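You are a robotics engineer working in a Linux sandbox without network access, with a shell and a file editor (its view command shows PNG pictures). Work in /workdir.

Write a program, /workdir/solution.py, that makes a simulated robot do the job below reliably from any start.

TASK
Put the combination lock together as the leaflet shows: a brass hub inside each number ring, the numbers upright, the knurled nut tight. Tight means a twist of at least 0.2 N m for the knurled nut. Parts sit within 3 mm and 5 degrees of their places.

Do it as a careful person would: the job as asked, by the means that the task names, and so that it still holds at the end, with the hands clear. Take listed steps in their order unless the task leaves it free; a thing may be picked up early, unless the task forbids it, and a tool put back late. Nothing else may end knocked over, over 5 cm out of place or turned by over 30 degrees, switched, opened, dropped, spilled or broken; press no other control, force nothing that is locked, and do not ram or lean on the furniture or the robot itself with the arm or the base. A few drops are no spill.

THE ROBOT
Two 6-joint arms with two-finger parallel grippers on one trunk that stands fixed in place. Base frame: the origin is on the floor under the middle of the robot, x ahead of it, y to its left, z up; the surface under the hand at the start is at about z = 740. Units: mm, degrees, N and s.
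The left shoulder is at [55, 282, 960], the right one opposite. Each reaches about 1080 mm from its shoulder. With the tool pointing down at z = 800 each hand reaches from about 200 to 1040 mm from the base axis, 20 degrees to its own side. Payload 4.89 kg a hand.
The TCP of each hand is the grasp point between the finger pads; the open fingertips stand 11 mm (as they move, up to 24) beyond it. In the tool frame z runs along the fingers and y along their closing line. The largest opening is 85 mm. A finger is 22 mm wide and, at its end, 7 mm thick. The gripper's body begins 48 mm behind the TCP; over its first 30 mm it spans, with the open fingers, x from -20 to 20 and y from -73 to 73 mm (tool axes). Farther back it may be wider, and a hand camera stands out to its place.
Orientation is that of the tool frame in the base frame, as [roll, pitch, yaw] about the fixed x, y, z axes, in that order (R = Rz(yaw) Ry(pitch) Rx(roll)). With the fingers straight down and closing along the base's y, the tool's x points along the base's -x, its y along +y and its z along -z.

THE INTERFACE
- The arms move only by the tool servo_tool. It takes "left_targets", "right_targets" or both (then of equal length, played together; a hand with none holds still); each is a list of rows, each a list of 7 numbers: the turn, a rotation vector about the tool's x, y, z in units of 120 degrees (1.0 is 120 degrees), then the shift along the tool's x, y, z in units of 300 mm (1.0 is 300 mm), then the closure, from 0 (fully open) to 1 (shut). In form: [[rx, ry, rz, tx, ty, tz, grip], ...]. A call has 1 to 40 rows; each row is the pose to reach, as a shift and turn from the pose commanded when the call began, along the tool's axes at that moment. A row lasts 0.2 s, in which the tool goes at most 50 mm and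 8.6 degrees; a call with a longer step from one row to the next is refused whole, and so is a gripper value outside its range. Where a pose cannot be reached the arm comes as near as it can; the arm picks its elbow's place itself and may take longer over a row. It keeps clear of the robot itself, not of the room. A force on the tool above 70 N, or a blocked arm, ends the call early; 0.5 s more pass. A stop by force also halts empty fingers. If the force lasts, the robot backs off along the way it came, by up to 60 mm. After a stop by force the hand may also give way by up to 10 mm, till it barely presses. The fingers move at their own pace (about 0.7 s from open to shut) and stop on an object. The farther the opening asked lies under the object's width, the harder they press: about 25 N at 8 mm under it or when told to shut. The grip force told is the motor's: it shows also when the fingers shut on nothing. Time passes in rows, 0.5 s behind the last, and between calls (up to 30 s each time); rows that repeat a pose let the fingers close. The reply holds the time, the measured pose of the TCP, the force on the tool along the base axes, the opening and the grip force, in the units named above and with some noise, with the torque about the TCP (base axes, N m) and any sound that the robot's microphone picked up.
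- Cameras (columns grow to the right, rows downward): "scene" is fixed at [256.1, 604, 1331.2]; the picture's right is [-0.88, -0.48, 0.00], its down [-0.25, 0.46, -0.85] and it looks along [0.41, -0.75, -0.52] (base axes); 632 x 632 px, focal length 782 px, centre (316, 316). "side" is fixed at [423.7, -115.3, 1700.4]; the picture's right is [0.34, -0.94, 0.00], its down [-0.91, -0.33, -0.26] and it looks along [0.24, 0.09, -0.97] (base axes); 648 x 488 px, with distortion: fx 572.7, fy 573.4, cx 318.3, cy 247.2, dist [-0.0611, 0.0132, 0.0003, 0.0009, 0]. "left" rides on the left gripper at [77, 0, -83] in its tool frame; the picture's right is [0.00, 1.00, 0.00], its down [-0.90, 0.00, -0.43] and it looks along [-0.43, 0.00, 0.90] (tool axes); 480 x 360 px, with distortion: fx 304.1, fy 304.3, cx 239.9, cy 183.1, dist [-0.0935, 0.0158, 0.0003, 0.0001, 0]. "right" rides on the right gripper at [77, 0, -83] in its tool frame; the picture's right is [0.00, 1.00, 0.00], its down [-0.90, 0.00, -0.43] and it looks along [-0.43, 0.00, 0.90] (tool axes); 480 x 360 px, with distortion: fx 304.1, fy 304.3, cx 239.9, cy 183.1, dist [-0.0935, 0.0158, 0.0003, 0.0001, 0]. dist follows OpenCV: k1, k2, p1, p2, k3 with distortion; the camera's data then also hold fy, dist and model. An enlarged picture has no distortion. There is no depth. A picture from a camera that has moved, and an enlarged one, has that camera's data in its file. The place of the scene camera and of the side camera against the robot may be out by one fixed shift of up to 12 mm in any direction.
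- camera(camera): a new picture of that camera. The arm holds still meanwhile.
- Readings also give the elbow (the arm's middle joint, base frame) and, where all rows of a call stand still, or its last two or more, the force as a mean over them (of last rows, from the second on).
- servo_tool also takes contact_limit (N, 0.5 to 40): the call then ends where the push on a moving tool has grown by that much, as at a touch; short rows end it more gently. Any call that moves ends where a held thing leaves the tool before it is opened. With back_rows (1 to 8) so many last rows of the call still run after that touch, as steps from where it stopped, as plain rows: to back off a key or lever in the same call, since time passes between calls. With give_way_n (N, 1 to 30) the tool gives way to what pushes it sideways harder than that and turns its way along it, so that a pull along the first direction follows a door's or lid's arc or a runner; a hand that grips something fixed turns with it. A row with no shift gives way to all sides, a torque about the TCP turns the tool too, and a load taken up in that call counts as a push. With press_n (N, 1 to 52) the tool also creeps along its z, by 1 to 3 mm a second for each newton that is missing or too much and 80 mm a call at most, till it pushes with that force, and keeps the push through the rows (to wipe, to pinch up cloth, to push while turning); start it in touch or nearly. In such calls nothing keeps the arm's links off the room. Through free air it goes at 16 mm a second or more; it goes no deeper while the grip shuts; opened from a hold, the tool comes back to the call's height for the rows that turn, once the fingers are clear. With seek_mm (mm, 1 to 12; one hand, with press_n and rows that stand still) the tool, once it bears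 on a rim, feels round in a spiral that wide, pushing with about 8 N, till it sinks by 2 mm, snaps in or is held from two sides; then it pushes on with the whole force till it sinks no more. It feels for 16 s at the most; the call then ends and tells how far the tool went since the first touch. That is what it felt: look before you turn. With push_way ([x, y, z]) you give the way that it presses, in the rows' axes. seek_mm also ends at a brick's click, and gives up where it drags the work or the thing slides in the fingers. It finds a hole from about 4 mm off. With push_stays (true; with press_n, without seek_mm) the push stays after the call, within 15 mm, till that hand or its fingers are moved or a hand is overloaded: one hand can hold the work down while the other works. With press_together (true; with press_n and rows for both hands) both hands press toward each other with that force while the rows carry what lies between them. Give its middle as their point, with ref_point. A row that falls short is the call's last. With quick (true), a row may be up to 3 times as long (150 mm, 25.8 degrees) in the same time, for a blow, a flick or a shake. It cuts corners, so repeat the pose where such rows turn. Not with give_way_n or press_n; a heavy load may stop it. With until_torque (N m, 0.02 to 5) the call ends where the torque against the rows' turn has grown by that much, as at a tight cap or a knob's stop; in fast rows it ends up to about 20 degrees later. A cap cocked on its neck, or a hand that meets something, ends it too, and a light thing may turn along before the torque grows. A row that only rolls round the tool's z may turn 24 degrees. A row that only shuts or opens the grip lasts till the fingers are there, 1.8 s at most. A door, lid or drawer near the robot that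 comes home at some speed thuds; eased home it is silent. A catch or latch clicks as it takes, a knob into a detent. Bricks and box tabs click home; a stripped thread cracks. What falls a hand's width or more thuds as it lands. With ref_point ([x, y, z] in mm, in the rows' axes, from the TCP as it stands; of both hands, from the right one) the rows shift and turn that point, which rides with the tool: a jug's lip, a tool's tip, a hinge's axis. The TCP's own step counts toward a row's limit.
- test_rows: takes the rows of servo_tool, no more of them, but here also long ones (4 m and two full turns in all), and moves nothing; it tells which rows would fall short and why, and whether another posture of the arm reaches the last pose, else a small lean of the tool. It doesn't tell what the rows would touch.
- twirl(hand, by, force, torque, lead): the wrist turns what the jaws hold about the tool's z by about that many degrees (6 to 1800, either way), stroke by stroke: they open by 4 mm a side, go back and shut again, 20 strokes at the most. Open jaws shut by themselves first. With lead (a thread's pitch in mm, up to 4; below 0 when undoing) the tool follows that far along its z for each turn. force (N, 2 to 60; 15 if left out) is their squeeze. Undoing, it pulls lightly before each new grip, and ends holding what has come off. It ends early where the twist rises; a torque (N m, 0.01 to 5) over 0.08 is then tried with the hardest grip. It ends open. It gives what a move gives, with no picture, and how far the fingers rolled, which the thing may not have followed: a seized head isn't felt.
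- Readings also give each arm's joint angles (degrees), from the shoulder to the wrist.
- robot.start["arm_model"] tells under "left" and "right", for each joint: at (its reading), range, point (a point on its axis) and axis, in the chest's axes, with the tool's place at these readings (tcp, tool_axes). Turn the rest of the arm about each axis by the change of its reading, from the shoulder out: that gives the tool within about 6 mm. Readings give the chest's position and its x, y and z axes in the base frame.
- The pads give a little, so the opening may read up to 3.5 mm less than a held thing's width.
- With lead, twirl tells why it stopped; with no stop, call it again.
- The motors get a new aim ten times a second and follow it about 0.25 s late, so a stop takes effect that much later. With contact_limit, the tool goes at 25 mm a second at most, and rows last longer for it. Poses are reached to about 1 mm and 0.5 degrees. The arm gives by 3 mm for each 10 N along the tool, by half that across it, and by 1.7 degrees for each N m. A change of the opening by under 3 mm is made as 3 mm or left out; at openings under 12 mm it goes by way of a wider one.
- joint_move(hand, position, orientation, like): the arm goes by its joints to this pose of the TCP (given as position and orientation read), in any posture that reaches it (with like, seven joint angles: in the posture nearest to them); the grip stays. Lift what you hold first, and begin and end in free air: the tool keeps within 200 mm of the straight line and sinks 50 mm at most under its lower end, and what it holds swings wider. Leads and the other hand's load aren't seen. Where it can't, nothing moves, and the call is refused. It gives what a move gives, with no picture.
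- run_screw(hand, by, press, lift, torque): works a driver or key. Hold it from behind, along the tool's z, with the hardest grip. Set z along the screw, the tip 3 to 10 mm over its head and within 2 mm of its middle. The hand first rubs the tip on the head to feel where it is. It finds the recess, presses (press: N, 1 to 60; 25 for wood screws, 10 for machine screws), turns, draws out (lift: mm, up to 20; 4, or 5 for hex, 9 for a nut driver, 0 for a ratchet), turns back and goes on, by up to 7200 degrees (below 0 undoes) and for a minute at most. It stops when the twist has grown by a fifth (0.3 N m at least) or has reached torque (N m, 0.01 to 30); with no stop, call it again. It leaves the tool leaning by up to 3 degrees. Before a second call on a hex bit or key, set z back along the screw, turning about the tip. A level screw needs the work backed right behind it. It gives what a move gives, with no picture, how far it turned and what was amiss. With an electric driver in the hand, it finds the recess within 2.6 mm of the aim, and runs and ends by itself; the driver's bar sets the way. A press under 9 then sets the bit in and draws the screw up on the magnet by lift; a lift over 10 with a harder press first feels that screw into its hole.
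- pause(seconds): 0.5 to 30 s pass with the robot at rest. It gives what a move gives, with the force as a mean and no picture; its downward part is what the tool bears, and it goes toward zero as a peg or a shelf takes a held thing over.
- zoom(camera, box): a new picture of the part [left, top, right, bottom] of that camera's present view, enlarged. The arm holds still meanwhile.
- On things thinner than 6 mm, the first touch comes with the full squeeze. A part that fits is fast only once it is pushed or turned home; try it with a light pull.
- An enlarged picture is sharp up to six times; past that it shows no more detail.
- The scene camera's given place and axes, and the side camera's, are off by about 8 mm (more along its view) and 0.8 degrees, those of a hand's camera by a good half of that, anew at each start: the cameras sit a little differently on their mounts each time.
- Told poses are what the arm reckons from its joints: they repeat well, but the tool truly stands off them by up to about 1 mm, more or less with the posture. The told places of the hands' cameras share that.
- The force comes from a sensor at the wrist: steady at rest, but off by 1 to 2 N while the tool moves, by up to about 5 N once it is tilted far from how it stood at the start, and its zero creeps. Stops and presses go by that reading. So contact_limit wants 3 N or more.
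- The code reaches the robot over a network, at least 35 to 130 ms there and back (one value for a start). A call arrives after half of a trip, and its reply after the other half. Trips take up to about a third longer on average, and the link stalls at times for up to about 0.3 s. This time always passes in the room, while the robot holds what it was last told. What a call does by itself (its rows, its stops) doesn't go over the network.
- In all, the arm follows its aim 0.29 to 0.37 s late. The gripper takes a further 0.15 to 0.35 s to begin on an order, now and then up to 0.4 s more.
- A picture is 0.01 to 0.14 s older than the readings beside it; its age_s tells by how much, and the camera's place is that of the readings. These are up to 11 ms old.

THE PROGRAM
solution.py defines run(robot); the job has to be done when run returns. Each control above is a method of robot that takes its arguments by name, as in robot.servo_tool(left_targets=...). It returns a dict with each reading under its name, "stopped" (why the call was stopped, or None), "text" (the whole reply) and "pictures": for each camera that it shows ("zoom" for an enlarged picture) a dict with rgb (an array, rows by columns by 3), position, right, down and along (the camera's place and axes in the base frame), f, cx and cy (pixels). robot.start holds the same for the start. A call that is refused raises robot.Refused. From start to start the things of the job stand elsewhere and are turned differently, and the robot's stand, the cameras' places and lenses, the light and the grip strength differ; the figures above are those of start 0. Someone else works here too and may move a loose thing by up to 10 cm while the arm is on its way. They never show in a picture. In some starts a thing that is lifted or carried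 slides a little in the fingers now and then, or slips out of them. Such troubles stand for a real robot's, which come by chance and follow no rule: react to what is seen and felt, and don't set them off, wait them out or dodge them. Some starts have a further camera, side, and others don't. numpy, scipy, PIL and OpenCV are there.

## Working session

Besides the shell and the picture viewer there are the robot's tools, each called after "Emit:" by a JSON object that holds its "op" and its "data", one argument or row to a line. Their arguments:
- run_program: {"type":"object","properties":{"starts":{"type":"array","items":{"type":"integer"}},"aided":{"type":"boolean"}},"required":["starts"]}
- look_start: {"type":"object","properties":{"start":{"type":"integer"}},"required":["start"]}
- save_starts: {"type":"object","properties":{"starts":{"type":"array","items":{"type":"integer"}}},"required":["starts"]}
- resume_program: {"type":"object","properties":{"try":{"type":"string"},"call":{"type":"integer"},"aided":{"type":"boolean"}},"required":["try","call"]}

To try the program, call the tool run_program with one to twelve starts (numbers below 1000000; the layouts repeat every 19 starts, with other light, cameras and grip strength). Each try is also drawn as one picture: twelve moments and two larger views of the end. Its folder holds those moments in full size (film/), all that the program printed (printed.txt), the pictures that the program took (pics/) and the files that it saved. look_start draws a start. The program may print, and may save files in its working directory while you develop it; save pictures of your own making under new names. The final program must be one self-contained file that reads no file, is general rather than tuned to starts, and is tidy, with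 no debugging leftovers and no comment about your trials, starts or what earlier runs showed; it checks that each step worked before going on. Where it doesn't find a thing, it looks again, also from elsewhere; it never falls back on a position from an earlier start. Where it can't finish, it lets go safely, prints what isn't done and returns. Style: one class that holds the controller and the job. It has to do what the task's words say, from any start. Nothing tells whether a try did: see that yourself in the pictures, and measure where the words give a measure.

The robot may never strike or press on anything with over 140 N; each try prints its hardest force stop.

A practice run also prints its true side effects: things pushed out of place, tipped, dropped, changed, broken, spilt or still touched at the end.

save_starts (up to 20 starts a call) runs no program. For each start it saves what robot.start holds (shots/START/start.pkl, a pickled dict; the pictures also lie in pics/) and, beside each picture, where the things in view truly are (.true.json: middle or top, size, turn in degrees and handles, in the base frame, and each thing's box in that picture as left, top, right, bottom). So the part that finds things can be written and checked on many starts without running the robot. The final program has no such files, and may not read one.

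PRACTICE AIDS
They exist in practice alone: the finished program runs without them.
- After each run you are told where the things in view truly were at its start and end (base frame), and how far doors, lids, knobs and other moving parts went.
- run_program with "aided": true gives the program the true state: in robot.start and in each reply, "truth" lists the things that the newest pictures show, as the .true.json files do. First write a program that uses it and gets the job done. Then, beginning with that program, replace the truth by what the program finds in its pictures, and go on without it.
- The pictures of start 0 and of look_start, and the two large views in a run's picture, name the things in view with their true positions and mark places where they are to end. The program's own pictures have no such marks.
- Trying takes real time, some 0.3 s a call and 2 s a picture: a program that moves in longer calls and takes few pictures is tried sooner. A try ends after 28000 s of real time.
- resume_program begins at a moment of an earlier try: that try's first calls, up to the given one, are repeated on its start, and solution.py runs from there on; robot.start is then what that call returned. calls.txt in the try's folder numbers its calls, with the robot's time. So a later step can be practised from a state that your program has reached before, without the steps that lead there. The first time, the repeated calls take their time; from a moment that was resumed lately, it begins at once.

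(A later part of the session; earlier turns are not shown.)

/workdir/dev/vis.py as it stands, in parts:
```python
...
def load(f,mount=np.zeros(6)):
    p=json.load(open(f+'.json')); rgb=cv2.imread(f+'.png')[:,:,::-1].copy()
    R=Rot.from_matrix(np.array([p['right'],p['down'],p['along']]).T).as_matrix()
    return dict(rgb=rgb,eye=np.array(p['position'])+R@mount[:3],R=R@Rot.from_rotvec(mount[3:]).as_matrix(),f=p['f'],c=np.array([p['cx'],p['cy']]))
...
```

View /tmp/m.png

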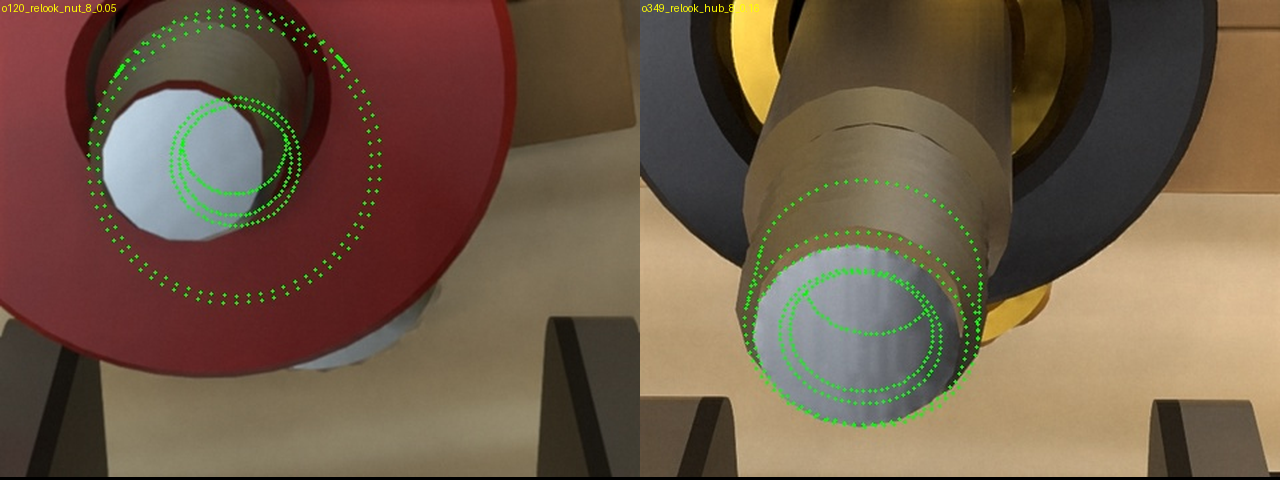

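```bash
cd /workdir/runs; awk '/FAULT nutflip/{f=1} f' 015_start9/log.txt | cut -c1-260 | head -70; echo; grep -B6 -A2 "MOVE FAILED" 015_start6/log.txt | cut -c1-260 | head -80
```

```text
[268|444s|618] FAULT nutflip nut
[268|444s|618] plan nut [517.54  -3.68 757.09] left cost 46.4 yaw -0 lean 45 in hand [ 5.96  0.   20.43] 0.2s
[271|449s|622] locate relook nut z88 [516.18  -4.38 756.77] d [-1.37 -0.7  -0.31] tilt [-0.12 -0.09] score 0.72 8 0.3s 
[271|449s|622] plan nut [516.18  -4.38 756.77] left cost 46.4 yaw -0 lean 45 in hand [ 6.18  0.   20.65] 0.2s
[273|453s|623]    servo_tool left [505.7, -4.3, 775.7] [180.0, 45.1, 179.8] F [-1.6, 0.9, -0.6] M [-0.07, -0.19, -0.08] gap 37.2 [] None
[278|466s|635]    servo_tool left [548.9, -40.4, 774.4] [-179.7, -45.0, 180.0] F [1.5, 0.6, 2.6] M [-0.05, 0.03, 0.1] gap 26.0 ['stopped in row 11 (left hand): the force on the tool changed'] 
[279|467s|636] RELEASE nut over seat [ -69.47 -120.19 -100.12] F [1.4, 0.7, 1.5]
[284|478s|649] ID examine nut z89 [530.45 -39.71 761.94] d [0.82 0.74 6.37] tilt [-89.88  -0.  ] score 0.55 1 0s right
[287|485s|653] locate confirm nut z90 [530.3  -39.75 762.93] d [-0.15 -0.05  0.98] tilt [-89.94  -0.03] score 0.78 1 0.2s 
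[287|485s|653] CONFIRM nut [530.45 -39.71 761.94] True
[287|485s|653] result False
[287|485s|653] ==== STEP 10 nut
[287|485s|653] plan nut [530.45 -39.71 761.94] right cost 15.0 yaw 0 lean 45 in hand [ 0.07  0.   18.54] 0.0s
[291|491s|660] locate relook nut z91 [530.36 -39.56 761.69] d [-0.09  0.15 -0.26] tilt [-89.66  -0.04] score 0.62 8 0.3s 
[291|491s|660] plan nut [530.36 -39.56 761.69] right cost 14.9 yaw 0 lean 45 in hand [ 0.25  0.   18.72] 0.0s
[293|495s|663]    servo_tool right [517.3, -39.6, 775.2] [-179.8, 45.2, -179.8] F [-1.2, -2.7, -0.2] M [0.3, -0.18, 0.3] gap 37.2 [] None
[298|507s|676]    servo_tool right [542.7, -40.6, 774.0] [180.0, -44.6, 180.0] F [0.1, 1.4, 0.3] M [-0.17, 0.01, 0.12] gap 25.6 ['stopped in row 12 (right hand): the force on the tool change'] 
[299|508s|678] RELEASE nut over seat [ -70.19 -120.28 -102.54] F [0.2, 0.9, 0.3]
[303|514s|682] ID examine nut z92 [530.54 -40.29 757.05] d [0.9  0.15 2.12] tilt [-0.04  0.07] score 0.61 1 0s right
[303|514s|682] result False
[303|514s|682] ==== STEP 10 nut
[303|514s|682] plan nut [530.54 -40.29 757.05] right cost 0.0 yaw -0 lean -0 in hand [ 0.    0.   18.47] 0.1s
[306|518s|685] locate relook nut z93 [531.17 -39.93 756.06] d [ 0.64  0.36 -0.99] tilt [ 0.07 -0.  ] score 0.64 8 0.3s 
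[306|518s|686] plan nut [531.17 -39.93 756.06] right cost 0.0 yaw -0 lean -0 in hand [ 0.    0.   18.47] 0.1s
[308|522s|688]    servo_tool right [531.6, -39.9, 774.4] [179.9, 0.1, -180.0] F [0.1, -1.3, 0.3] M [0.19, 0.02, 0.02] gap 37.2 [] None
[313|529s|695] locate measure_held nut z94 [629.85  80.68 893.12] d [-0.12  0.54  0.06] tilt [0.1  0.05] score 0.50 5 0.3s 
[313|529s|695] HELD nut True [ 0.46 -0.   18.34] -> [ 0.58  0.   18.28] lean 0.2 -> 0.2 roll 0.2 below -1.8 gap 26.0
[314|529s|696] locate measure_tip barrel z95 [601.3   79.93 867.14] d [ 1.87  0.25 -0.29] tilt [-0.07  0.01] score 0.65 1 0.0s 
[316|533s|698]    servo_tool right [601.8, 80.0, 887.8] [179.9, 0.1, -180.0] F [0.0, -0.6, -0.4] M [0.08, 0.0, 0.0] gap 26.0 [] None
[317|533s|699] locate measure_held nut z96 [601.3   80.03 869.56] d [ 0.04 -0.01  0.04] tilt [0.27 0.12] score 0.54 5 0.3s 
[317|533s|699] HELD nut True [ 0.58  0.   18.28] -> [ 0.53  0.   18.24] lean 0.2 -> 0.4 roll 0.2 below -1.7 gap 26.0
[318|600s|895]    twirl right [600.5, 79.3, 890.7] [-180.0, 0.2, 60.0] F [-0.4, -0.9, 0.5] M [0.15, -0.05, -0.01] gap 39.2 ['fingers rolled: 1020.0', 'strokes: 7'] None
[319|655s|1035]    twirl right [600.9, 81.9, 895.2] [-179.4, -0.4, -120.1] F [-0.3, -0.6, 0.1] M [0.09, -0.04, -0.02] gap 0.0 ['fingers rolled: 540.0', 'strokes: 4', 'stopped: the grip shut on nothing'] the grip shut on nothing
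[319|655s|1035] RELEASE nut over seat [-0.46  1.3  13.54] F [-0.3, -0.6, 0.1]
[323|660s|1042] locate find_on_spindle nut z97 [601.94  78.74 863.76] d [ 0.75 -1.19  0.33] tilt [0.31 0.2 ] score 0.67 1 0.1s 
[323|660s|1042] result False
[323|660s|1042] ==== STEP 10 nut
[325|662s|1043] locate find_on_spindle nut z98 [601.82  78.99 863.7 ] d [ 0.63 -0.94  0.27] tilt [0.33 0.09] score 0.68 1 0.1s 
[328|667s|1046]    servo_tool right [601.0, 79.6, 882.9] [-179.9, 0.0, -179.9] F [-0.5, -0.8, 1.0] M [0.12, -0.08, 0.02] gap 40.0 [] None
[330|736s|1247]    twirl right [599.9, 78.6, 885.3] [179.4, 0.1, 60.2] F [-0.1, -0.7, 0.1] M [0.13, -0.02, 0.0] gap 42.0 ['fingers rolled: 1020.0', 'strokes: 7'] None
[330|736s|1247] RELEASE nut over seat [-1.14 -1.46  2.91] F [-0.1, -0.7, 0.1]
[334|743s|1251] locate find_on_spindle nut z99 [601.58  78.94 863.77] d [ 0.39 -0.99  0.34] tilt [0.34 0.16] score 0.68 1 0.1s 
[337|749s|1253]    servo_tool right [600.9, 79.8, 882.7] [180.0, -0.2, -179.8] F [-0.5, -0.8, 0.7] M [0.11, -0.07, 0.0] gap 40.0 [] None
[339|791s|1347]    twirl right [601.3, 79.0, 889.8] [180.0, 0.0, 0.0] F [-0.1, -0.7, -0.3] M [0.1, -0.03, -0.02] gap 27.6 ['fingers rolled: -540.0', 'strokes: 4', 'stopped: it has come off its thread and is still held'] it has come off its thread and is still 
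[339|791s|1347] EXC RuntimeError('the nut only spun round and was taken off again') 
[339|791s|1347] ==== STEP 10 nut
[341|794s|1350] MOVE FAILED right [601.22  79.   917.4 ] -> [601.22  79.   917.4 ] got [600.5  80.4 917.8] [-180.0, 0.0, 27.5] [32.3, 37.3, 0.0, 73.3, 110.6, 90.0, -175.2]
[341|794s|1350] EXC RuntimeError('the right arm fell short of its aim') 
[341|794s|1350] ==== STEP 10 nut
[342|795s|1351] MOVE FAILED right [600.5  80.4 917.8] -> [600.5  80.4 917.8] got [600.1  81.1 917.7] [179.6, 0.0, 27.9] [32.5, 37.4, 0.0, 73.2, 110.5, 90.4, -175.4]
[342|795s|1351] EXC RuntimeError('the right arm fell short of its aim') 
[342|795s|1351] ==== STEP 10 nut
[343|796s|1352] MOVE FAILED right [600.1  81.1 917.7] -> [600.1  81.1 917.7] got [599.5  81.9 917.4] [179.7, 0.0, 27.8] [32.6, 37.4, 0.0, 73.2, 110.6, 90.3, -175.3]
[343|796s|1352] EXC RuntimeError('the right arm fell short of its aim') 
[343|796s|1352] ==== STEP 10 nut
[344|797s|1353] MOVE FAILED right [599.5  81.9 917.4] -> [599.5  81.9 917.4] got [599.5  81.9 917.3] [179.7, 0.0, 27.8] [32.6, 37.4, 0.0, 73.2, 110.6, 90.3, -175.3]
[344|797s|1353] EXC RuntimeError('the right arm fell short of its aim') 
[344|797s|1353] ==== STEP 10 nut
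[345|798s|1354] MOVE FAILED right [599.5  81.9 917.3] -> [599.5  81.9 917.3] got [599.1  82.8 918. ] [179.3, 0.1, 28.2] [32.8, 37.5, 0.0, 73.0, 110.4, 90.7, -175.4]
[345|798s|1354] EXC RuntimeError('the right arm fell short of its aim') 
[345|798s|1354] ==== STEP 10 nut
[346|799s|1355] MOVE FAILED right [599.1  82.8 918. ] -> [599.1  82.8 918. ] got [598.5  84.1 917.5] [179.4, 0.0, 28.2] [32.8, 37.5, 0.0, 73.0, 110.4, 90.6, -175.3]
[346|799s|1355] EXC RuntimeError('the right arm fell short of its aim') 
[346|799s|1355] ==== STEP 10 nut
[347|800s|1356] MOVE FAILED right [598.5  84.1 917.5] -> [598.5  84.1 917.5] got [598.2  85.  917.4] [178.9, 0.1, 28.1] [33.1, 37.7, 0.0, 72.8, 110.3, 91.1, -175.1]
[347|800s|1356] EXC RuntimeError('the right arm fell short of its aim') 
[347|800s|1356] ==== STEP 10 nut
[348|801s|1357] MOVE FAILED right [598.2  85.  917.4] -> [598.2  85.  917.4] got [597.2  85.  918. ] [178.9, 0.1, 28.2] [33.1, 37.6, 0.0, 72.9, 110.3, 91.1, -175.0]
[348|801s|1357] EXC RuntimeError('the right arm fell short of its aim') 
[348|801s|1357] ==== STEP 10 nut

[140|232s|313] plan hub [ 662.8  -146.74  754.63] right cost 0.1 yaw -0 lean -0 in hand [ 0.    0.   20.34] 0.1s
[142|235s|317]    servo_tool right [663.1, -146.6, 775.0] [-179.9, 0.1, 179.9] F [0.2, 0.2, 0.4] M [-0.01, 0.04, 0.01] gap 29.2 [] None
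[147|242s|331] locate measure_held hub z55 [730.81  28.67 890.77] d [ 0.09 -1.1   0.13] tilt [-0.11 -0.06] score 0.68 5 0.3s 
[147|242s|331] HELD hub True [ 0.34 -0.   20.37] -> [ 0.25  0.   20.23] lean 0.1 -> -0.2 roll 0.1 below -1.9 gap 20.8
[148|242s|332] locate measure_tip barrel z56 [700.89  29.73 867.63] d [ 0.02 -0.1   0.26] tilt [0.18 0.01] score 0.54 1 0.1s 
[148|242s|332] FAULT offcentre hub
[150|246s|340] MOVE FAILED right [704.71  31.16 899.6 ] -> [704.81  31.18 858.6 ] got [706.  30. 867.] [179.7, 0.2, 180.0] [25.0, 46.8, 0.0, 64.6, 111.6, 89.8, 25.0]
[150|246s|340] EXC RuntimeError('the right arm fell short of its aim') 
[150|246s|340] ==== STEP 4 hub
[151|248s|343] MOVE FAILED right [706.  30. 867.] -> [706.    30.   917.37] got [705.   31.5 908.9] [179.8, -0.1, 180.0] [25.1, 44.8, 0.0, 61.6, 106.4, 89.8, 25.2]
[151|248s|343] EXC RuntimeError('the right arm fell short of its aim') 
[151|248s|343] ==== STEP 4 hub
--
[245|392s|495] plan washer [621.23 104.71 758.91] left cost 0.0 yaw -0 lean -0 in hand [ 0.    0.   19.08] 0.1s
[247|396s|497]    servo_tool left [621.2, 105.0, 778.0] [-179.8, -0.1, 179.9] F [-0.5, 0.0, 0.9] M [-0.01, -0.06, 0.0] gap 42.0 [] None
[252|402s|503] locate measure_held washer z79 [730.78  29.84 887.81] d [-0.36  0.    0.4 ] tilt [-0.83  0.11] score 0.59 5 0.2s 
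[252|402s|503] HELD washer True [-0.07 -0.   19.09] -> [ 0.29  0.   18.69] lean 0.2 -> -0.6 roll 0.2 below 3.5 gap 32.8
[253|402s|504] locate measure_tip barrel z80 [700.7   29.95 868.62] d [-0.45  0.03  0.95] tilt [0.1  0.01] score 0.55 1 0.1s 
[253|402s|504] FAULT offcentre washer
[255|406s|507] MOVE FAILED left [705.11  31.5  898.37] -> [705.08  31.4  874.81] got [705.3  31.3 878.9] [179.7, -0.5, -179.7] [20.9, 41.9, 0.0, 71.4, 112.7, 90.1, 21.1]
[255|406s|507] EXC RuntimeError('the left arm fell short of its aim') 
[255|406s|507] ==== STEP 8 washer
[256|407s|509] MOVE FAILED left [705.3  31.3 878.9] -> [705.3   31.3  917.67] got [705.2  30.9 913.6] [179.6, -0.6, -179.7] [20.9, 40.1, 0.0, 69.0, 108.4, 90.2, 21.2]
[256|407s|509] EXC RuntimeError('the left arm fell short of its aim') 
[256|407s|509] ==== STEP 8 washer
```

```bash
cd /workdir/runs; awk '/FAULT lift/{f=1} f' 015_start5/log.txt | grep -E "servo_tool|EXC|relook|HELD" | cut -c1-200 | head -70; echo;  awk '/FAULT travel/{f=1} f' 015_start13/log.txt | grep -E "servo_tool|EXC|relook|HELD|plan" | cut -c1-200 | head -70; python -c "
import pickle,glob
d=pickle.load(open(sorted(glob.glob('/workdir/shots/*/start.pkl'))[0],'rb'))
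for h in ('left','right'): print(d['arm_model'][h])
"
```

```text
[223|397s|560]    servo_tool left [570.7, 54.7, 917.7] [-180.0, 0.0, 180.0] F [0.1, 0.0, 0.2] M [0.01, 0.04, -0.03] gap 60.0 ['heard: thud'] None
[224|400s|562] EXC RuntimeError('injected') 
[233|412s|574] locate relook washer z78 [569.07  31.64 750.1 ] d [-0.72  0.78 -0.29] tilt [ 0.29 -0.1 ] score 0.63 8 0.2s 
[235|416s|577]    servo_tool left [569.2, 31.8, 771.4] [-179.9, 0.2, 89.8] F [0.7, 0.2, 1.7] M [-0.02, 0.13, 0.0] gap 37.1 ['stopped in row 11 (left hand): the force on the tool changed'] 
[238|421s|581] EXC RuntimeError('the fingers missed the washer') 
[247|436s|593] locate relook washer z82 [570.84  31.81 749.74] d [ 1.31  1.09 -0.69] tilt [0.06 0.23] score 0.59 8 0.2s 
[249|442s|598]    servo_tool left [570.9, 31.7, 771.3] [179.9, 0.2, -89.7] F [0.1, -0.2, 0.8] M [0.01, 0.04, 0.0] gap 37.1 ['stopped in row 11 (left hand): the force on the tool changed'] 
[252|446s|601] EXC RuntimeError('the fingers missed the washer') 
[261|460s|612] locate relook washer z86 [570.03  30.76 750.01] d [-0.47  0.2  -0.43] tilt [ 0.08 -0.29] score 0.67 8 0.2s 
[265|468s|619] locate relook washer z87 [570.14  30.8  750.13] d [0.11 0.04 0.11] tilt [ 0.14 -0.24] score 0.67 8 0.2s 
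[267|474s|624]    servo_tool left [570.4, 31.0, 771.5] [179.9, 0.0, 90.2] F [0.7, -0.2, 1.7] M [0.02, 0.13, -0.02] gap 37.1 ['stopped in row 12 (left hand): the force on the tool changed'] 
[270|479s|627] EXC RuntimeError('the fingers missed the washer') 
[279|494s|639] locate relook washer z91 [570.01  31.46 749.95] d [ 1.47  1.07 -0.49] tilt [-0.    0.15] score 0.61 8 0.2s 
[281|501s|647]    servo_tool left [569.9, 31.2, 771.4] [179.9, 0.1, -90.1] F [0.5, 0.4, 1.6] M [-0.07, 0.05, 0.03] gap 37.1 ['stopped in row 11 (left hand): the force on the tool changed'] 
[284|505s|650] EXC RuntimeError('the fingers missed the washer') 
[293|522s|665] locate relook washer z95 [570.36  30.49 750.03] d [-0.36  0.28 -0.37] tilt [ 0.07 -0.31] score 0.68 8 0.2s 
[295|530s|676]    servo_tool left [570.3, 30.8, 771.4] [180.0, 0.1, 100.0] F [0.9, -0.9, 1.9] M [0.12, 0.19, -0.02] gap 37.1 ['stopped in row 12 (left hand): the force on the tool changed'] 
[298|535s|682] EXC RuntimeError('the fingers missed the washer') 
[307|551s|697] locate relook washer z99 [576.41  31.83 749.73] d [ 1.6   1.34 -0.67] tilt [0.08 0.02] score 0.56 8 0.2s 
[309|562s|712]    servo_tool left [576.4, 33.8, 771.5] [179.9, -0.2, -89.8] F [0.1, -0.1, 1.5] M [0.01, 0.02, -0.01] gap 37.1 ['stopped in row 11 (left hand): the force on the tool changed'] 
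[312|567s|716] EXC RuntimeError('the fingers missed the washer') 
[321|581s|728] locate relook washer z103 [578.53  30.42 749.98] d [-0.5   0.44 -0.44] tilt [ 0.17 -0.22] score 0.69 8 0.2s 
[323|586s|733]    servo_tool left [578.6, 30.1, 771.3] [-180.0, -0.1, 100.1] F [0.7, 0.4, 1.4] M [-0.05, 0.14, -0.01] gap 37.7 ['stopped in row 11 (left hand): the force on the tool changed'] 
[327|592s|740]    servo_tool left [609.7, 14.5, 917.7] [-179.9, -0.4, 124.3] F [0.3, 0.1, 0.8] M [0.0, 0.05, -0.01] gap 22.3 ['heard: thud', 'stopped in row 4 (left hand): the held thing left the tool
[327|592s|740] EXC RuntimeError('stopped in row 4 (left hand): the held thing left the tool; the commanded pose is now the measured one') 
[337|609s|764] locate relook washer z108 [589.67  25.31 750.19] d [-0.35  0.02 -0.2 ] tilt [ 0.13 -0.26] score 0.69 8 0.2s 
[339|614s|768]    servo_tool left [589.7, 25.9, 771.4] [179.9, 0.1, 110.1] F [0.1, -0.3, 1.4] M [0.01, 0.01, 0.01] gap 37.7 ['stopped in row 12 (left hand): the force on the tool changed'] 
[342|617s|771]    servo_tool left [589.3, 26.1, 815.0] [179.8, 0.1, 110.1] F [0.4, 0.6, 0.8] M [-0.07, 0.06, -0.04] gap 22.3 ['stopped in row 2 (left hand): the held thing left the tool; the commanded
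[342|617s|771] EXC RuntimeError('stopped in row 2 (left hand): the held thing left the tool; the commanded pose is now the measured one') 
[352|633s|785] locate relook washer z112 [588.26  24.89 750.19] d [ 1.15  1.19 -0.18] tilt [-0.31  0.17] score 0.62 8 0.2s 
[354|638s|790]    servo_tool left [587.6, 29.0, 771.4] [180.0, 0.0, -79.9] F [0.8, 0.5, 1.8] M [-0.1, 0.13, 0.01] gap 37.7 ['stopped in row 12 (left hand): the force on the tool changed'] 
[357|643s|795] EXC RuntimeError('the fingers missed the washer') 
[367|662s|832] locate relook washer z117 [590.08  24.49 750.18] d [-0.46  0.11 -0.22] tilt [ 0.09 -0.19] score 0.69 8 0.2s 
[369|667s|837]    servo_tool left [590.1, 24.4, 771.2] [179.9, -0.1, 109.7] F [0.6, -0.2, 1.4] M [-0.01, 0.11, 0.0] gap 37.7 ['stopped in row 12 (left hand): the force on the tool changed'] 
[372|671s|843]    servo_tool left [590.1, 24.2, 816.4] [179.8, -0.1, 109.7] F [0.1, 0.1, 0.4] M [-0.03, 0.03, -0.02] gap 22.3 ['stopped in row 2 (left hand): the held thing left the tool; the commande
[372|671s|843] EXC RuntimeError('stopped in row 2 (left hand): the held thing left the tool; the commanded pose is now the measured one') 
[382|685s|859] locate relook washer z121 [587.87  22.84 750.38] d [-0.19 -0.18 -0.02] tilt [ 0.09 -0.23] score 0.65 8 0.2s 
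[384|690s|864]    servo_tool left [590.7, 20.1, 771.3] [-179.9, -0.3, 139.8] F [0.3, 0.0, 1.9] M [0.01, 0.02, -0.01] gap 37.7 ['stopped in row 12 (left hand): the force on the tool changed'] 
[387|696s|868] EXC RuntimeError('the fingers missed the washer') 
[396|710s|886] locate relook washer z125 [586.68  20.84 750.21] d [-0.01 -0.19 -0.19] tilt [ 0.12 -0.2 ] score 0.65 8 0.2s 
[398|717s|895]    servo_tool left [589.9, 18.0, 771.4] [-180.0, -0.3, 139.7] F [-0.3, -0.1, 1.3] M [0.03, -0.04, 0.0] gap 36.8 ['stopped in row 12 (left hand): the force on the tool changed'] 
[401|723s|900] EXC RuntimeError('the fingers missed the washer') 
[410|738s|916] locate relook washer z129 [586.26  21.04 750.1 ] d [-0.28  0.31 -0.33] tilt [ 0.11 -0.23] score 0.72 8 0.2s 
[412|747s|928]    servo_tool left [585.5, 23.0, 771.6] [-179.9, -0.2, 109.9] F [0.7, -0.9, 0.9] M [0.12, 0.1, -0.01] gap 37.1 ['stopped in row 11 (left hand): the force on the tool changed'] 
[418|756s|937] HELD washer True [-2.18  0.   21.49] -> [-3.41  0.   20.88] lean 0.0 -> 0.5 roll 0.2 below 1.4 gap 30.4
[421|760s|945]    servo_tool left [647.5, -20.7, 866.1] [179.7, 0.5, 179.8] F [0.4, 0.9, 3.3] M [-0.06, 0.11, 0.0] gap 30.4 [] None
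[429|774s|955] locate relook collar z133 [487.56 -83.7  745.76] d [ 0.23 -0.74 -0.65] tilt [-0.07  0.02] score 0.97 8 0.3s 
[431|777s|957]    servo_tool right [487.4, -83.7, 764.6] [-179.9, -0.1, -180.0] F [0.4, 0.0, 0.3] M [0.0, 0.09, -0.02] gap 45.5 [] None
[436|785s|966] HELD collar True [-0.2   0.   18.84] -> [-0.96  0.   18.75] lean -0.2 -> -0.1 roll -0.1 below -2.0 gap 35.1
[439|790s|978]    servo_tool right [650.3, -19.6, 869.1] [-179.9, -0.1, -180.0] F [-0.2, -1.3, 2.8] M [0.12, 0.09, 0.01] gap 35.1 [] None
[447|802s|997] locate relook nut z137 [490.76 135.48 747.6 ] d [ 0.41 -0.81 -0.65] tilt [ 0.05 -0.11] score 0.73 8 0.3s 
[449|806s|999]    servo_tool left [490.8, 135.6, 766.2] [-180.0, 0.0, -179.7] F [0.5, 0.5, 0.2] M [-0.07, 0.09, 0.0] gap 37.1 [] None
[454|813s|1007] HELD nut True [ 0.04 -0.   18.6 ] -> [ 0.06  0.   18.45] lean 0.1 -> 0.0 roll -0.1 below -2.0 gap 27.3
[457|816s|1012]    servo_tool left [650.7, -20.5, 891.5] [-179.8, 0.0, 179.8] F [0.5, -0.7, 1.5] M [0.11, 0.11, 0.01] gap 27.3 ['stopped in row 4 (left hand): the force on the tool changed '] 
[458|816s|1013] HELD nut True [ 0.06  0.   18.45] -> [-0.05  0.   18.25] lean 0.0 -> 0.1 roll -0.3 below -1.8 gap 27.3

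[261|483s|643]    servo_tool left [631.0, 30.0, 910.8] [179.7, -0.6, -179.9] F [0.1, -0.1, -0.3] M [0.0, 0.03, -0.03] gap 60.0 ['heard: thud'] None
[262|485s|645] EXC RuntimeError('injected') 
[267|490s|650] plan washer [570.86  81.59 751.9 ] left cost 1.9 yaw 90 lean -0 in hand [ 0.    0.   21.47] 0.3s
[270|497s|654] locate relook washer z89 [571.8   81.51 751.96] d [ 0.93 -0.08  0.06] tilt [1.18 0.17] score 0.44 8 0.2s 
[270|497s|655] plan washer [571.8   81.51 751.96] left cost 1.9 yaw 90 lean -0 in hand [ 0.    0.   21.41] 0.3s
[272|502s|657]    servo_tool left [571.8, 81.6, 771.8] [180.0, 0.0, -90.0] F [0.5, -0.4, 0.2] M [0.02, 0.06, -0.04] gap 37.6 ['stopped in row 12 (left hand): the force on the tool changed'] 
[275|506s|661] EXC RuntimeError('the fingers missed the washer') 
[279|512s|667] plan washer [572.71  81.95 751.94] left cost 3.9 yaw 90 lean -0 in hand [ 0.    0.   21.42] 1.4s
[282|520s|671] locate relook washer z92 [573.24  81.7  752.48] d [ 0.53 -0.25  0.54] tilt [0.06 3.27] score 0.39 8 0.2s 
[282|520s|672] plan washer [573.24  81.7  752.48] left cost 2.5 yaw -70 lean 7 in hand [ 0.42  0.   22.26] 0.5s
[287|531s|679] locate relook washer z93 [572.71  82.07 751.55] d [-0.53  0.38 -0.93] tilt [ 0.02 -0.03] score 0.85 8 0.2s 
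[287|531s|682] plan washer [572.71  82.07 751.55] left cost 3.9 yaw 90 lean -0 in hand [ 0.    0.   21.81] 1.5s
[292|543s|691] locate relook washer z94 [573.75  81.72 752.29] d [ 1.05 -0.36  0.74] tilt [0.67 1.83] score 0.40 8 0.2s 
[292|543s|694] plan washer [573.75  81.72 752.29] left cost 3.4 yaw -70 lean 7 in hand [ 0.44  0.   22.44] 1.1s
[297|555s|703] locate relook washer z95 [572.55  82.17 751.59] d [-1.21  0.45 -0.7 ] tilt [ 0.06 -0.04] score 0.86 8 0.2s 
[297|555s|705] plan washer [572.55  82.17 751.59] left cost 3.9 yaw 90 lean -0 in hand [ 0.    0.   21.77] 1.4s
[297|555s|705] EXC RuntimeError('no steady grasp was found on the washer') 
[297|555s|707] plan washer [572.55  82.17 751.59] left cost 3.9 yaw 90 lean -0 in hand [ 0.    0.   21.77] 1.4s
[302|569s|715] locate relook washer z96 [573.49  81.7  752.59] d [ 0.94 -0.46  1.  ] tilt [0.27 2.75] score 0.41 8 0.2s 
[302|569s|716] plan washer [573.49  81.7  752.59] left cost 2.4 yaw -70 lean 7 in hand [ 0.4   0.   22.15] 0.5s
[307|580s|723] locate relook washer z97 [572.79  82.19 751.5 ] d [-0.69  0.48 -1.09] tilt [ 0.03 -0.05] score 0.84 8 0.2s 
[307|580s|727] plan washer [572.79  82.19 751.5 ] left cost 3.9 yaw 90 lean -0 in hand [ 0.    0.   21.87] 1.6s
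[312|593s|734] locate relook washer z98 [573.27  81.43 752.73] d [ 0.48 -0.76  1.23] tilt [-0.08  2.89] score 0.41 8 0.2s 
[312|593s|736] plan washer [573.27  81.43 752.73] left cost 2.4 yaw -70 lean 7 in hand [ 0.39  0.   22.01] 0.5s
[317|604s|743] locate relook washer z99 [572.69  82.16 751.67] d [-0.58  0.73 -1.06] tilt [ 0.04 -0.08] score 0.85 8 0.2s 
[317|604s|745] plan washer [572.69  82.16 751.67] left cost 3.9 yaw 90 lean -0 in hand [ 0.    0.   21.69] 1.4s
[317|604s|745] EXC RuntimeError('no steady grasp was found on the washer') 
[317|604s|747] plan washer [572.69  82.16 751.67] left cost 3.9 yaw 90 lean -0 in hand [ 0.    0.   21.69] 1.5s
[322|618s|755] locate relook washer z100 [573.4   82.75 750.78] d [ 0.72  0.6  -0.89] tilt [-0.49  2.43] score 0.38 8 0.2s 
[322|618s|759] plan washer [573.4   82.75 750.78] left cost 5.2 yaw 90 lean -0 in hand [ 0.    0.   22.58] 2.8s
[324|625s|762]    servo_tool left [573.6, 82.9, 771.9] [-180.0, 0.2, -90.3] F [0.5, -0.1, -0.1] M [0.0, 0.08, -0.01] gap 37.6 ['stopped in row 12 (left hand): the force on the tool changed'] 
[327|630s|766] EXC RuntimeError('the fingers missed the washer') 
[331|636s|781] plan washer [573.35  81.83 751.71] left cost 5.3 yaw -70 lean 7 in hand [ 2.49  0.   22.76] 2.9s
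[334|645s|786] locate relook washer z103 [573.19  82.18 751.55] d [-0.16  0.35 -0.16] tilt [ 0.05 -0.01] score 0.84 8 0.2s 
[334|645s|795] plan washer [573.19  82.18 751.55] left cost 5.9 yaw 90 lean -0 in hand [ 0.    0.   21.81] 3.7s
[339|659s|804] locate relook washer z104 [573.94  81.78 752.45] d [ 0.75 -0.41  0.9 ] tilt [0.51 2.31] score 0.42 8 0.2s 
[339|659s|804] plan washer [573.94  81.78 752.45] left cost 2.5 yaw -70 lean 7 in hand [ 0.42  0.   22.29] 0.5s
[344|671s|812] locate relook washer z105 [573.23  82.23 751.56] d [-0.71  0.45 -0.89] tilt [ 0.06 -0.06] score 0.86 8 0.2s 
[344|671s|816] plan washer [573.23  82.23 751.56] left cost 5.9 yaw 90 lean -0 in hand [ 0.   0.  21.8] 3.4s
[349|685s|830] locate relook washer z106 [573.93  81.73 752.18] d [ 0.69 -0.5   0.62] tilt [0.66 1.93] score 0.40 8 0.2s 
[349|685s|831] plan washer [573.93  81.73 752.18] left cost 3.8 yaw -70 lean 7 in hand [ 0.46  0.   22.55] 1.3s
[349|685s|831] EXC RuntimeError('no steady grasp was found on the washer') 
[349|685s|833] plan washer [573.93  81.73 752.18] left cost 3.8 yaw -70 lean 7 in hand [ 0.46  0.   22.55] 1.3s
[354|698s|852] locate relook washer z107 [573.02  82.18 751.44] d [-0.91  0.46 -0.74] tilt [ 0.02 -0.04] score 0.85 8 0.2s 
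[354|698s|855] plan washer [573.02  82.18 751.44] left cost 5.9 yaw 90 lean -0 in hand [ 0.    0.   21.92] 3.4s
[359|712s|869] locate relook washer z108 [573.95  81.62 752.54] d [ 0.94 -0.56  1.1 ] tilt [0.61 1.78] score 0.39 8 0.2s 
[359|712s|870] plan washer [573.95  81.62 752.54] left cost 2.4 yaw -70 lean 7 in hand [ 0.41  0.   22.2 ] 0.5s
[364|723s|879] locate relook washer z109 [573.17  82.28 751.72] d [-0.79  0.65 -0.82] tilt [ 0.05 -0.04] score 0.84 8 0.2s 
[364|723s|884] plan washer [573.17  82.28 751.72] left cost 5.3 yaw -70 lean 7 in hand [ 2.48  0.   22.75] 3.0s
[366|731s|889]    servo_tool left [573.4, 82.3, 773.2] [-179.9, 7.5, 110.0] F [0.3, 0.0, 0.0] M [-0.01, 0.03, -0.04] gap 37.6 ['stopped in row 12 (left hand): the force on the tool changed'] 
[368|734s|893]    servo_tool left [574.3, 83.1, 776.2] [-179.9, 7.4, 110.0] F [1.4, 0.4, 0.8] M [-0.01, 0.07, -0.05] gap 22.4 ['stopped in row 2 (left hand): the held thing left the tool; the commande
[369|736s|895] EXC RuntimeError('the fingers missed the washer') 
[373|741s|905] plan washer [572.23  81.84 751.75] left cost 5.9 yaw 90 lean -0 in hand [ 0.    0.   21.61] 3.6s
[376|751s|912] locate relook washer z112 [572.75  81.54 752.37] d [ 0.52 -0.3   0.62] tilt [0.8  2.95] score 0.40 8 0.2s 
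[376|751s|915] plan washer [572.75  81.54 752.37] left cost 5.0 yaw -70 lean 7 in hand [ 0.43  0.   22.36] 2.3s
[381|764s|925] locate relook washer z113 [571.98  81.83 751.67] d [-0.77  0.29 -0.71] tilt [ 0.04 -0.07] score 0.84 8 0.2s 
[381|764s|929] plan washer [571.98  81.83 751.67] left cost 5.9 yaw 90 lean -0 in hand [ 0.    0.   21.69] 3.5s
[386|778s|940] locate relook washer z114 [572.73  81.55 751.98] d [ 0.74 -0.28  0.31] tilt [0.88 1.17] score 0.40 8 0.2s 
[386|778s|946] plan washer [572.73  81.55 751.98] left cost 5.9 yaw 90 lean -0 in hand [ 0.    0.   21.38] 3.7s
[388|787s|950]    servo_tool left [572.6, 81.7, 772.0] [179.9, 0.1, -89.8] F [0.3, 0.1, 0.8] M [-0.03, 0.07, -0.01] gap 37.2 ['stopped in row 12 (left hand): the force on the tool changed'] 
[391|792s|954] EXC RuntimeError('the fingers missed the washer') 
[395|798s|966] plan washer [572.33  81.69 751.98] left cost 6.5 yaw -70 lean 7 in hand [ 2.45  0.   22.5 ] 4.3s
[398|808s|972] locate relook washer z117 [572.38  81.94 751.68] d [ 0.05  0.24 -0.29] tilt [ 0.04 -0.05] score 0.84 8 0.2s 
[398|808s|980] plan washer [572.38  81.94 751.68] left cost 7.7 yaw -70 lean 7 in hand [ 2.49  0.   22.79] 5.4s
[400|818s|985]    servo_tool left [572.3, 82.3, 773.3] [179.9, 7.3, 110.1] F [0.5, -0.2, 0.4] M [0.02, 0.08, -0.02] gap 37.6 ['stopped in row 12 (left hand): the force on the tool changed'] 
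[403|824s|989] EXC RuntimeError('the fingers missed the washer') 
[407|829s|1003] plan washer [573.09  81.5  751.74] left cost 7.9 yaw 90 lean -0 in hand [ 0.    0.   21.62] 5.6s
[410|841s|1012] locate relook washer z120 [574.09  81.41 752.55] d [ 1.  -0.1  0.8] tilt [0.37 2.61] score 0.40 8 0.2s 
[410|841s|1014] plan washer [574.09  81.41 752.55] left cost 5.3 yaw 100 lean -15 in hand [-4.88 -0.   22.37] 2.5s
[414|849s|1021] locate relook washer z121 [574.15  82.14 751.53] d [ 0.06  0.73 -1.02] tilt [-1.13  0.15] score 0.43 8 0.2s 
{'at': [2.06, 10.95, 0.0, 84.08, 95.11, 90.03, 1.98], 'range': [[-170.0, 170.0], [-95.0, 112.0], [0.0, 0.0], [2.0, 164.0], [-66.0, 273.0], [-170.0, 170.0], [-175.0, 175.0]], 'point': [[60.0, 420.0, 0.0], [55.0, 282.1, 0.0], [55.0, 282.1, 0.0], [140.5, 410.1, 417.3], [530.7, 396.1, 382.9], [526.1, 269.2, 382.9], [626.2, 265.6, 283.0]], 'axis': [[0.0, 0.0, -1.0], [0.0359, 0.9994, 0.0], [0.0, 0.0, 0.0], [0.0359, 0.9994, 0.0], [-0.0359, -0.9994, 0.0], [0.9994, -0.0359, 0.0014], [-0.0014, -0.0005, 1.0]], 'slides': [False, False, False, False, False, False, False], 'tcp': [626.4, 265.7, 141.0], 'tool_axes': [[-1.0, 0.0014, -0.0014], [0.0014, 1.0, 0.0005], [0.0014, 0.0005, -1.0]]}
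{'at': [2.57, 13.79, 0.0, 90.83, 104.64, 90.0, 2.56], 'range': [[-170.0, 170.0], [-95.0, 112.0], [0.0, 0.0], [2.0, 164.0], [-66.0, 273.0], [-170.0, 170.0], [-175.0, 175.0]], 'point': [[60.0, -420.0, 0.0], [53.8, -282.1, 0.0], [53.8, -282.1, 0.0], [160.9, -408.5, 412.8], [539.8, -391.5, 313.8], [534.1, -264.6, 313.8], [634.1, -260.1, 213.9]], 'axis': [[0.0, 0.0, 1.0], [-0.0449, 0.999, 0.0], [0.0, 0.0, 0.0], [-0.0449, 0.999, 0.0], [0.0449, -0.999, 0.0], [-0.999, -0.0449, -0.0005], [0.0005, 0.0, -1.0]], 'slides': [False, False, False, False, False, False, False], 'tcp': [634.1, -260.1, 71.9], 'tool_axes': [[-1.0, -0.0002, -0.0005], [-0.0002, 1.0, 0.0], [0.0005, 0.0, -1.0]]}
```

```bash
cd /workdir; cat /tmp/exp.py | cut -c1-220 | head -80; tail -60 runs/014_start5/log.txt | cut -c1-200
```

```text
STATE=__STATE__
def run(robot):
    global LOG
    import base64
    LOG=open('log.txt','w')
    s=Dev(robot); st=pickle.loads(base64.b64decode(STATE))
    for k in('mount','tip','tip_z','board_axes','leaflet','washer_bar','done','active'): setattr(s,k,st[k])
    h='left'; s.opening[h]=10
    part=s.examine(np.array([569.8,28.9,750.]))
    def rows(n,op): return {h+'_targets':[[0.]*6+[1-op/85]]*n}
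    recipes=[(9,0,10,0,0),(4.5,3,10,0,0),(4.5,3,3,0,0),(4.5,10,10,0,0),(4.5,10,3,0,0),(4.5,0,3,0.5,0),(4.5,0,10,0.5,0),(4.5,3,3,0,10),(4.5,20,3,0,0)]
    res={r:[] for r in recipes}; yaw=-90
    for rep in range(4):
        for r in recipes:
            room,press,sq,back,lean=r
            try:
                axes=s.down(yaw,lean); W=32.66
                def where(): 
                    p=part.centre+axes@[(-8 if lean else 0),0,-s.fingertip(W)]; p[2]=s.board_z(h)+s.fingertip(W)+(0 if not lean else 1.6); return p
                s.opening[h]=W+room
                s.move(h,np.append(s.aim[h][0][:2],max(s.aim[h][0][2],803)))
                s.move(h,where()+32*UP,axes); s.relook(h,part)
                s.move(h,where()+8*UP,axes,step=10)
                s.move(h,where()-4*UP,step=1.5,contact_limit=5 if not r[1] and not back else 3)
                z0=s.pose(h)[0][2]; f0=s.reading[h+'_contact_force'][2]
                if back: s.move(h,s.pose(h)[0]+back*UP)
                if press:
                    s.call('servo_tool',**rows(4,W+room),press_n=press)
                    s.opening[h]=W-sq
                    s.call('servo_tool',**rows(5,W-sq),press_n=press); s.aim[h]=s.pose(h)
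                else: s.set_fingers(h,W-sq)
                z1=s.pose(h)[0][2]; f1=s.reading[h+'_contact_force'][2]; g1=s.reading[h+'_finger_gap']; gf=s.reading[h+'_grasp_force']
                base=s.pose(h)[0]; ok=False
                try:
                    s.move(h,base+30*UP,step=15); s.call('pause',seconds=2); ok=s.grips(h,'washer') and s.reading[h+'_finger_gap']>W-sq+0.4
                except RuntimeError: pass
                g2=s.reading[h+'_finger_gap']
                pic=s.shoot(h,s.pose(h)[0]+axes@[0,0,21],24); fit=s.locate(pic,s.part_profile('washer'),part.centre+30*UP,[UP],4)
                ok=bool(fit) and fit.centre[2]>770
                print(r,'z',z0,f0,z1,f1,'gap',g1,gf,g2,ok); res[r].append(ok)
                if ok:
                    s.move(h,np.array([570,-110,810]),s.down(0,lean)); yaw=0
                    s.move(h,np.array([570,-110,772.5]),step=8,contact_limit=4); part.centre=np.array([570,-110,750.])
                s.set_fingers(h,W+9)
            except RuntimeError as e:
                print(r,'EXC',e); s.set_fingers(h,45); s.parts=[]; p=s.examine(part.centre); part=p or part
    print({k:sum(v) for k,v in res.items()})
[296|1220s|759] locate relook washer z52 [ 569.43 -109.79  749.79] d [-0.57  0.21 -0.21] tilt [-0.02  0.1 ] score 0.67 8 0.2s 
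[298|1224s|762]    servo_tool left [573.7, -109.7, 772.9] [-180.0, 10.0, -179.7] F [0.5, 0.7, 1.0] M [-0.07, 0.09, 0.0] gap 37.1 ['stopped in row 9 (left hand): the force on the tool changed '] 
[299|1226s|764]    servo_tool left [573.7, -109.8, 772.9] [-180.0, 10.0, -179.7] F [-0.2, 0.6, 3.2] M [-0.05, 0.01, -0.01] gap 37.1 [] None
[300|1228s|766]    servo_tool left [573.5, -109.6, 773.6] [-180.0, 10.0, -179.7] F [0.3, 0.5, 3.6] M [-0.02, 0.08, -0.01] gap 30.4 [] None
[303|1232s|769] locate run washer z53 [ 568.32 -109.85  779.73] d [-1.1  -0.07 -0.06] tilt [0.59 0.09] score 0.68 1 0.1s 
[305|1236s|772]    servo_tool left [570.2, -109.9, 773.7] [-180.0, 10.0, -179.7] F [1.1, 0.6, 2.2] M [-0.08, 0.21, 0.01] gap 30.4 ['stopped in row 6 (left hand): the force on the tool changed '] 
[309|1240s|774] locate relook washer z54 [ 565.56 -109.91  750.01] d [-4.44  0.09  0.01] tilt [-0.96 -0.08] score 0.63 8 0.2s 
[311|1244s|776]    servo_tool left [565.5, -110.0, 771.3] [-180.0, 0.1, 179.8] F [0.4, 0.1, 1.2] M [0.0, 0.1, -0.01] gap 37.1 ['stopped in row 8 (left hand): the force on the tool changed '] 
[312|1247s|778]    servo_tool left [565.7, -111.3, 771.5] [-180.0, 0.0, 179.8] F [-3.8, 1.1, 21.9] M [0.21, 0.36, 0.04] gap 33.6 [] None
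[313|1250s|780]    servo_tool left [566.0, -110.9, 771.9] [-180.0, 0.0, 179.9] F [-5.0, 2.0, 22.4] M [0.12, 0.19, 0.02] gap 30.4 [] None
[314|1251s|781]    servo_tool left [566.1, -109.7, 791.3] [-180.0, -0.1, 179.9] F [0.4, 0.3, 0.7] M [-0.04, 0.08, -0.04] gap 29.9 ['stopped in row 3 (left hand): the held thing left the tool; the comm
[315|1251s|781] locate run washer z55 [ 567.94 -112.72  782.67] d [ 2.38 -2.81  2.66] tilt [ 0.35 -2.09] score 0.06 1 0.1s REJ
[319|1255s|784] locate relook washer z56 [ 565.98 -110.96  749.95] d [ 0.42 -1.05 -0.06] tilt [0.29 0.01] score 0.60 8 0.2s 
[321|1259s|786]    servo_tool left [565.8, -111.0, 770.6] [-180.0, -0.1, 179.9] F [0.1, 0.9, 5.2] M [-0.02, 0.15, 0.01] gap 42.3 [] None
[323|1263s|788]    servo_tool left [565.8, -111.1, 801.5] [-180.0, -0.1, -180.0] F [0.7, 0.7, 0.1] M [-0.09, 0.11, -0.02] gap 22.3 ['stopped in row 4 (left hand): the held thing left the tool; the com
[324|1263s|788] locate run washer z57 [ 566.11 -114.81  786.75] d [ 0.13 -3.86  6.81] tilt [3.14 0.37] score 0.07 1 0.1s REJ
[328|1268s|791] locate relook washer z58 [ 565.95 -110.81  749.88] d [-0.03  0.15 -0.07] tilt [-0.59  0.28] score 0.59 8 0.2s 
[330|1272s|792]    servo_tool left [566.2, -110.1, 771.3] [-180.0, -0.1, -180.0] F [0.1, 0.1, 1.1] M [0.0, 0.02, 0.0] gap 37.7 ['stopped in row 9 (left hand): the force on the tool changed '] 
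[331|1273s|793]    servo_tool left [566.2, -110.2, 771.3] [-180.0, -0.1, -180.0] F [-0.3, 0.5, 3.1] M [-0.01, 0.02, -0.01] gap 37.7 [] None
[332|1276s|795]    servo_tool left [566.2, -110.2, 772.1] [-180.0, -0.1, -180.0] F [-0.3, 0.2, 3.6] M [0.02, 0.02, 0.0] gap 30.4 [] None
[335|1280s|798] locate run washer z59 [ 565.26 -110.38  780.24] d [-0.69  0.43  0.36] tilt [1.02 0.25] score 0.55 1 0.1s 
[337|1284s|801]    servo_tool left [570.2, -110.1, 772.2] [-180.0, -0.1, -180.0] F [0.6, 0.1, 0.8] M [0.0, 0.08, 0.0] gap 30.4 [] None
[341|1288s|804] locate relook washer z60 [ 569.92 -110.07  750.02] d [-0.08 -0.07  0.02] tilt [0.34 0.01] score 0.60 8 0.2s 
[343|1292s|806]    servo_tool left [570.2, -109.9, 771.5] [-180.0, -0.1, -180.0] F [0.4, 0.1, 1.9] M [0.0, 0.07, 0.02] gap 37.1 ['stopped in row 9 (left hand): the force on the tool changed '] 
[344|1294s|806]    servo_tool left [570.2, -109.9, 771.5] [-180.0, -0.1, -180.0] F [0.9, 0.6, 2.1] M [-0.08, 0.11, 0.02] gap 37.1 [] None
[345|1296s|808]    servo_tool left [570.2, -110.4, 772.1] [-180.0, -0.1, -180.0] F [0.4, 0.4, 1.8] M [-0.07, 0.03, 0.01] gap 30.4 [] None
[348|1300s|811] locate run washer z61 [ 568.59 -110.17  781.  ] d [-1.33 -0.1   0.98] tilt [ 1.75 -0.16] score 0.56 1 0.1s 
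[350|1304s|814]    servo_tool left [570.5, -110.1, 772.0] [-180.0, -0.1, -180.0] F [0.5, 0.2, 0.3] M [-0.02, 0.06, 0.0] gap 30.4 [] None
[354|1308s|816] locate relook washer z62 [ 569.9  -110.3   749.94] d [-0.1  -0.3  -0.06] tilt [0.36 0.03] score 0.60 8 0.2s 
[356|1313s|818]    servo_tool left [570.1, -110.1, 771.2] [-180.0, -0.1, -180.0] F [0.3, -0.1, 1.8] M [0.02, 0.01, 0.01] gap 37.1 ['stopped in row 10 (left hand): the force on the tool changed'] 
[357|1314s|819]    servo_tool left [570.1, -110.3, 771.1] [179.9, -0.1, -180.0] F [-1.9, 1.2, 9.8] M [0.15, 0.07, 0.0] gap 37.7 [] None
[358|1317s|821]    servo_tool left [570.4, -110.7, 772.0] [-180.0, 0.0, 179.9] F [-1.9, -1.5, 8.8] M [0.1, 0.11, 0.01] gap 30.4 [] None
[360|1319s|823] locate run washer z63 [ 569.8  -110.27  776.48] d [-0.1   0.02 -3.46] tilt [1.1  0.05] score 0.53 1 0.1s 
[362|1322s|826]    servo_tool left [569.7, -109.8, 772.2] [-180.0, 0.0, 179.9] F [0.2, 0.6, 0.4] M [-0.09, 0.04, 0.01] gap 30.4 [] None
[366|1326s|829] locate relook washer z64 [ 569.36 -109.86  749.84] d [-0.64  0.14 -0.16] tilt [0.39 0.04] score 0.60 8 0.2s 
[368|1330s|831]    servo_tool left [569.3, -110.0, 771.3] [-180.0, -0.1, 179.9] F [0.2, -0.4, 1.9] M [0.1, 0.05, 0.0] gap 37.7 ['stopped in row 9 (left hand): the force on the tool changed '] 
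[369|1332s|833]    servo_tool left [569.3, -110.2, 771.2] [179.9, 0.0, 179.9] F [-2.0, 2.1, 11.4] M [0.09, 0.15, 0.01] gap 38.0 [] None
[370|1335s|835]    servo_tool left [569.7, -110.6, 772.0] [179.9, 0.0, 179.8] F [-1.9, 1.9, 11.6] M [0.05, 0.17, -0.02] gap 30.4 [] None
[371|1336s|836]    servo_tool left [569.6, -109.8, 796.8] [-180.0, 0.0, 179.8] F [0.9, 0.3, 0.0] M [-0.03, 0.15, -0.02] gap 29.3 ['stopped in row 3 (left hand): the held thing left the tool; the comma
[372|1336s|836] locate run washer z65 [ 575.96 -111.61  773.73] d [ 6.59 -1.76 -6.12] tilt [3.12 0.13] score 0.07 1 0.1s REJ
[376|1340s|838] locate relook washer z66 [ 569.55 -110.97  749.94] d [ 0.19 -1.12  0.09] tilt [ 0.38 -0.01] score 0.60 8 0.2s 
[378|1344s|840]    servo_tool left [569.9, -111.4, 771.3] [-180.0, -0.1, 179.8] F [-0.4, 0.2, 1.4] M [0.03, -0.04, -0.01] gap 37.1 ['stopped in row 8 (left hand): the force on the tool changed '] 
[383|1350s|845] locate run washer z67 [ 568.05 -110.41  781.97] d [-1.5   0.56  2.04] tilt [ 1.9  -0.05] score 0.56 1 0.1s 
[385|1354s|847]    servo_tool left [569.9, -110.3, 772.6] [180.0, -0.1, -179.7] F [0.0, 0.5, -0.1] M [-0.07, 0.0, 0.02] gap 30.4 [] None
[389|1359s|850] locate relook washer z68 [ 569.59 -110.35  749.91] d [-0.41 -0.35 -0.09] tilt [0.26 0.07] score 0.59 8 0.2s 
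[391|1363s|852]    servo_tool left [569.5, -110.2, 771.2] [180.0, -0.1, -179.7] F [-0.4, 0.0, 1.3] M [0.0, -0.05, 0.01] gap 37.1 ['stopped in row 9 (left hand): the force on the tool changed '] 
[396|1370s|857] locate run washer z69 [ 568.2  -109.86  781.69] d [-1.39  0.49  1.78] tilt [1.81 0.12] score 0.56 1 0.1s 
[398|1374s|860]    servo_tool left [569.6, -109.8, 772.6] [180.0, 0.4, 179.8] F [0.8, 0.5, 0.4] M [-0.05, 0.12, 0.0] gap 30.4 [] None
[402|1378s|862] locate relook washer z70 [ 569.92 -109.93  749.9 ] d [-0.08  0.07 -0.1 ] tilt [-0.06  0.1 ] score 0.68 8 0.2s 
[404|1382s|864]    servo_tool left [573.9, -110.6, 772.9] [179.9, 10.0, 179.8] F [1.0, 0.9, 1.8] M [-0.12, 0.19, -0.02] gap 37.1 ['stopped in row 9 (left hand): the force on the tool changed '] 
[405|1384s|865]    servo_tool left [573.9, -110.6, 772.9] [179.9, 10.0, 179.8] F [0.9, 1.1, 3.8] M [-0.14, 0.17, -0.04] gap 37.1 [] None
[406|1386s|867]    servo_tool left [573.6, -110.3, 773.6] [-180.0, 9.9, 179.9] F [0.5, 1.0, 3.7] M [-0.13, 0.12, -0.02] gap 30.4 [] None
[409|1390s|870] locate run washer z71 [ 569.   -110.33  780.28] d [-0.92 -0.4   0.38] tilt [0.56 0.04] score 0.67 1 0.1s 
[411|1394s|872]    servo_tool left [570.5, -110.0, 773.6] [-180.0, 9.9, 179.8] F [1.5, 0.3, 1.7] M [-0.03, 0.24, -0.01] gap 30.4 ['stopped in row 6 (left hand): the force on the tool changed '] 
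[415|1398s|876] locate relook washer z72 [ 566.28 -110.27  749.94] d [-3.72 -0.27 -0.06] tilt [-0.88 -0.13] score 0.61 8 0.2s 
[417|1402s|877]    servo_tool left [566.0, -110.6, 771.3] [180.0, 0.2, 179.8] F [0.3, 0.0, 1.1] M [0.03, 0.04, 0.0] gap 37.1 ['stopped in row 10 (left hand): the force on the tool changed'] 
[418|1405s|879]    servo_tool left [566.5, -111.2, 771.5] [180.0, 0.1, 179.8] F [-3.4, 2.5, 19.3] M [-0.04, 0.35, 0.02] gap 34.5 [] None
[419|1407s|881]    servo_tool left [566.7, -111.4, 772.1] [180.0, 0.0, 179.8] F [-0.4, 0.4, 2.1] M [-0.04, 0.03, 0.02] gap 30.4 ['stopped in row 2 (left hand): the held thing left the tool; the comman
[422|1411s|884] locate run washer z73 [ 565.85 -111.51  781.51] d [-0.43 -1.24  1.57] tilt [ 1.96 -0.18] score 0.58 1 0.1s 
[424|1414s|886]    servo_tool left [570.3, -110.1, 772.2] [180.0, 0.0, 179.8] F [0.5, 0.7, 1.1] M [-0.09, 0.08, 0.01] gap 30.4 [] None
```

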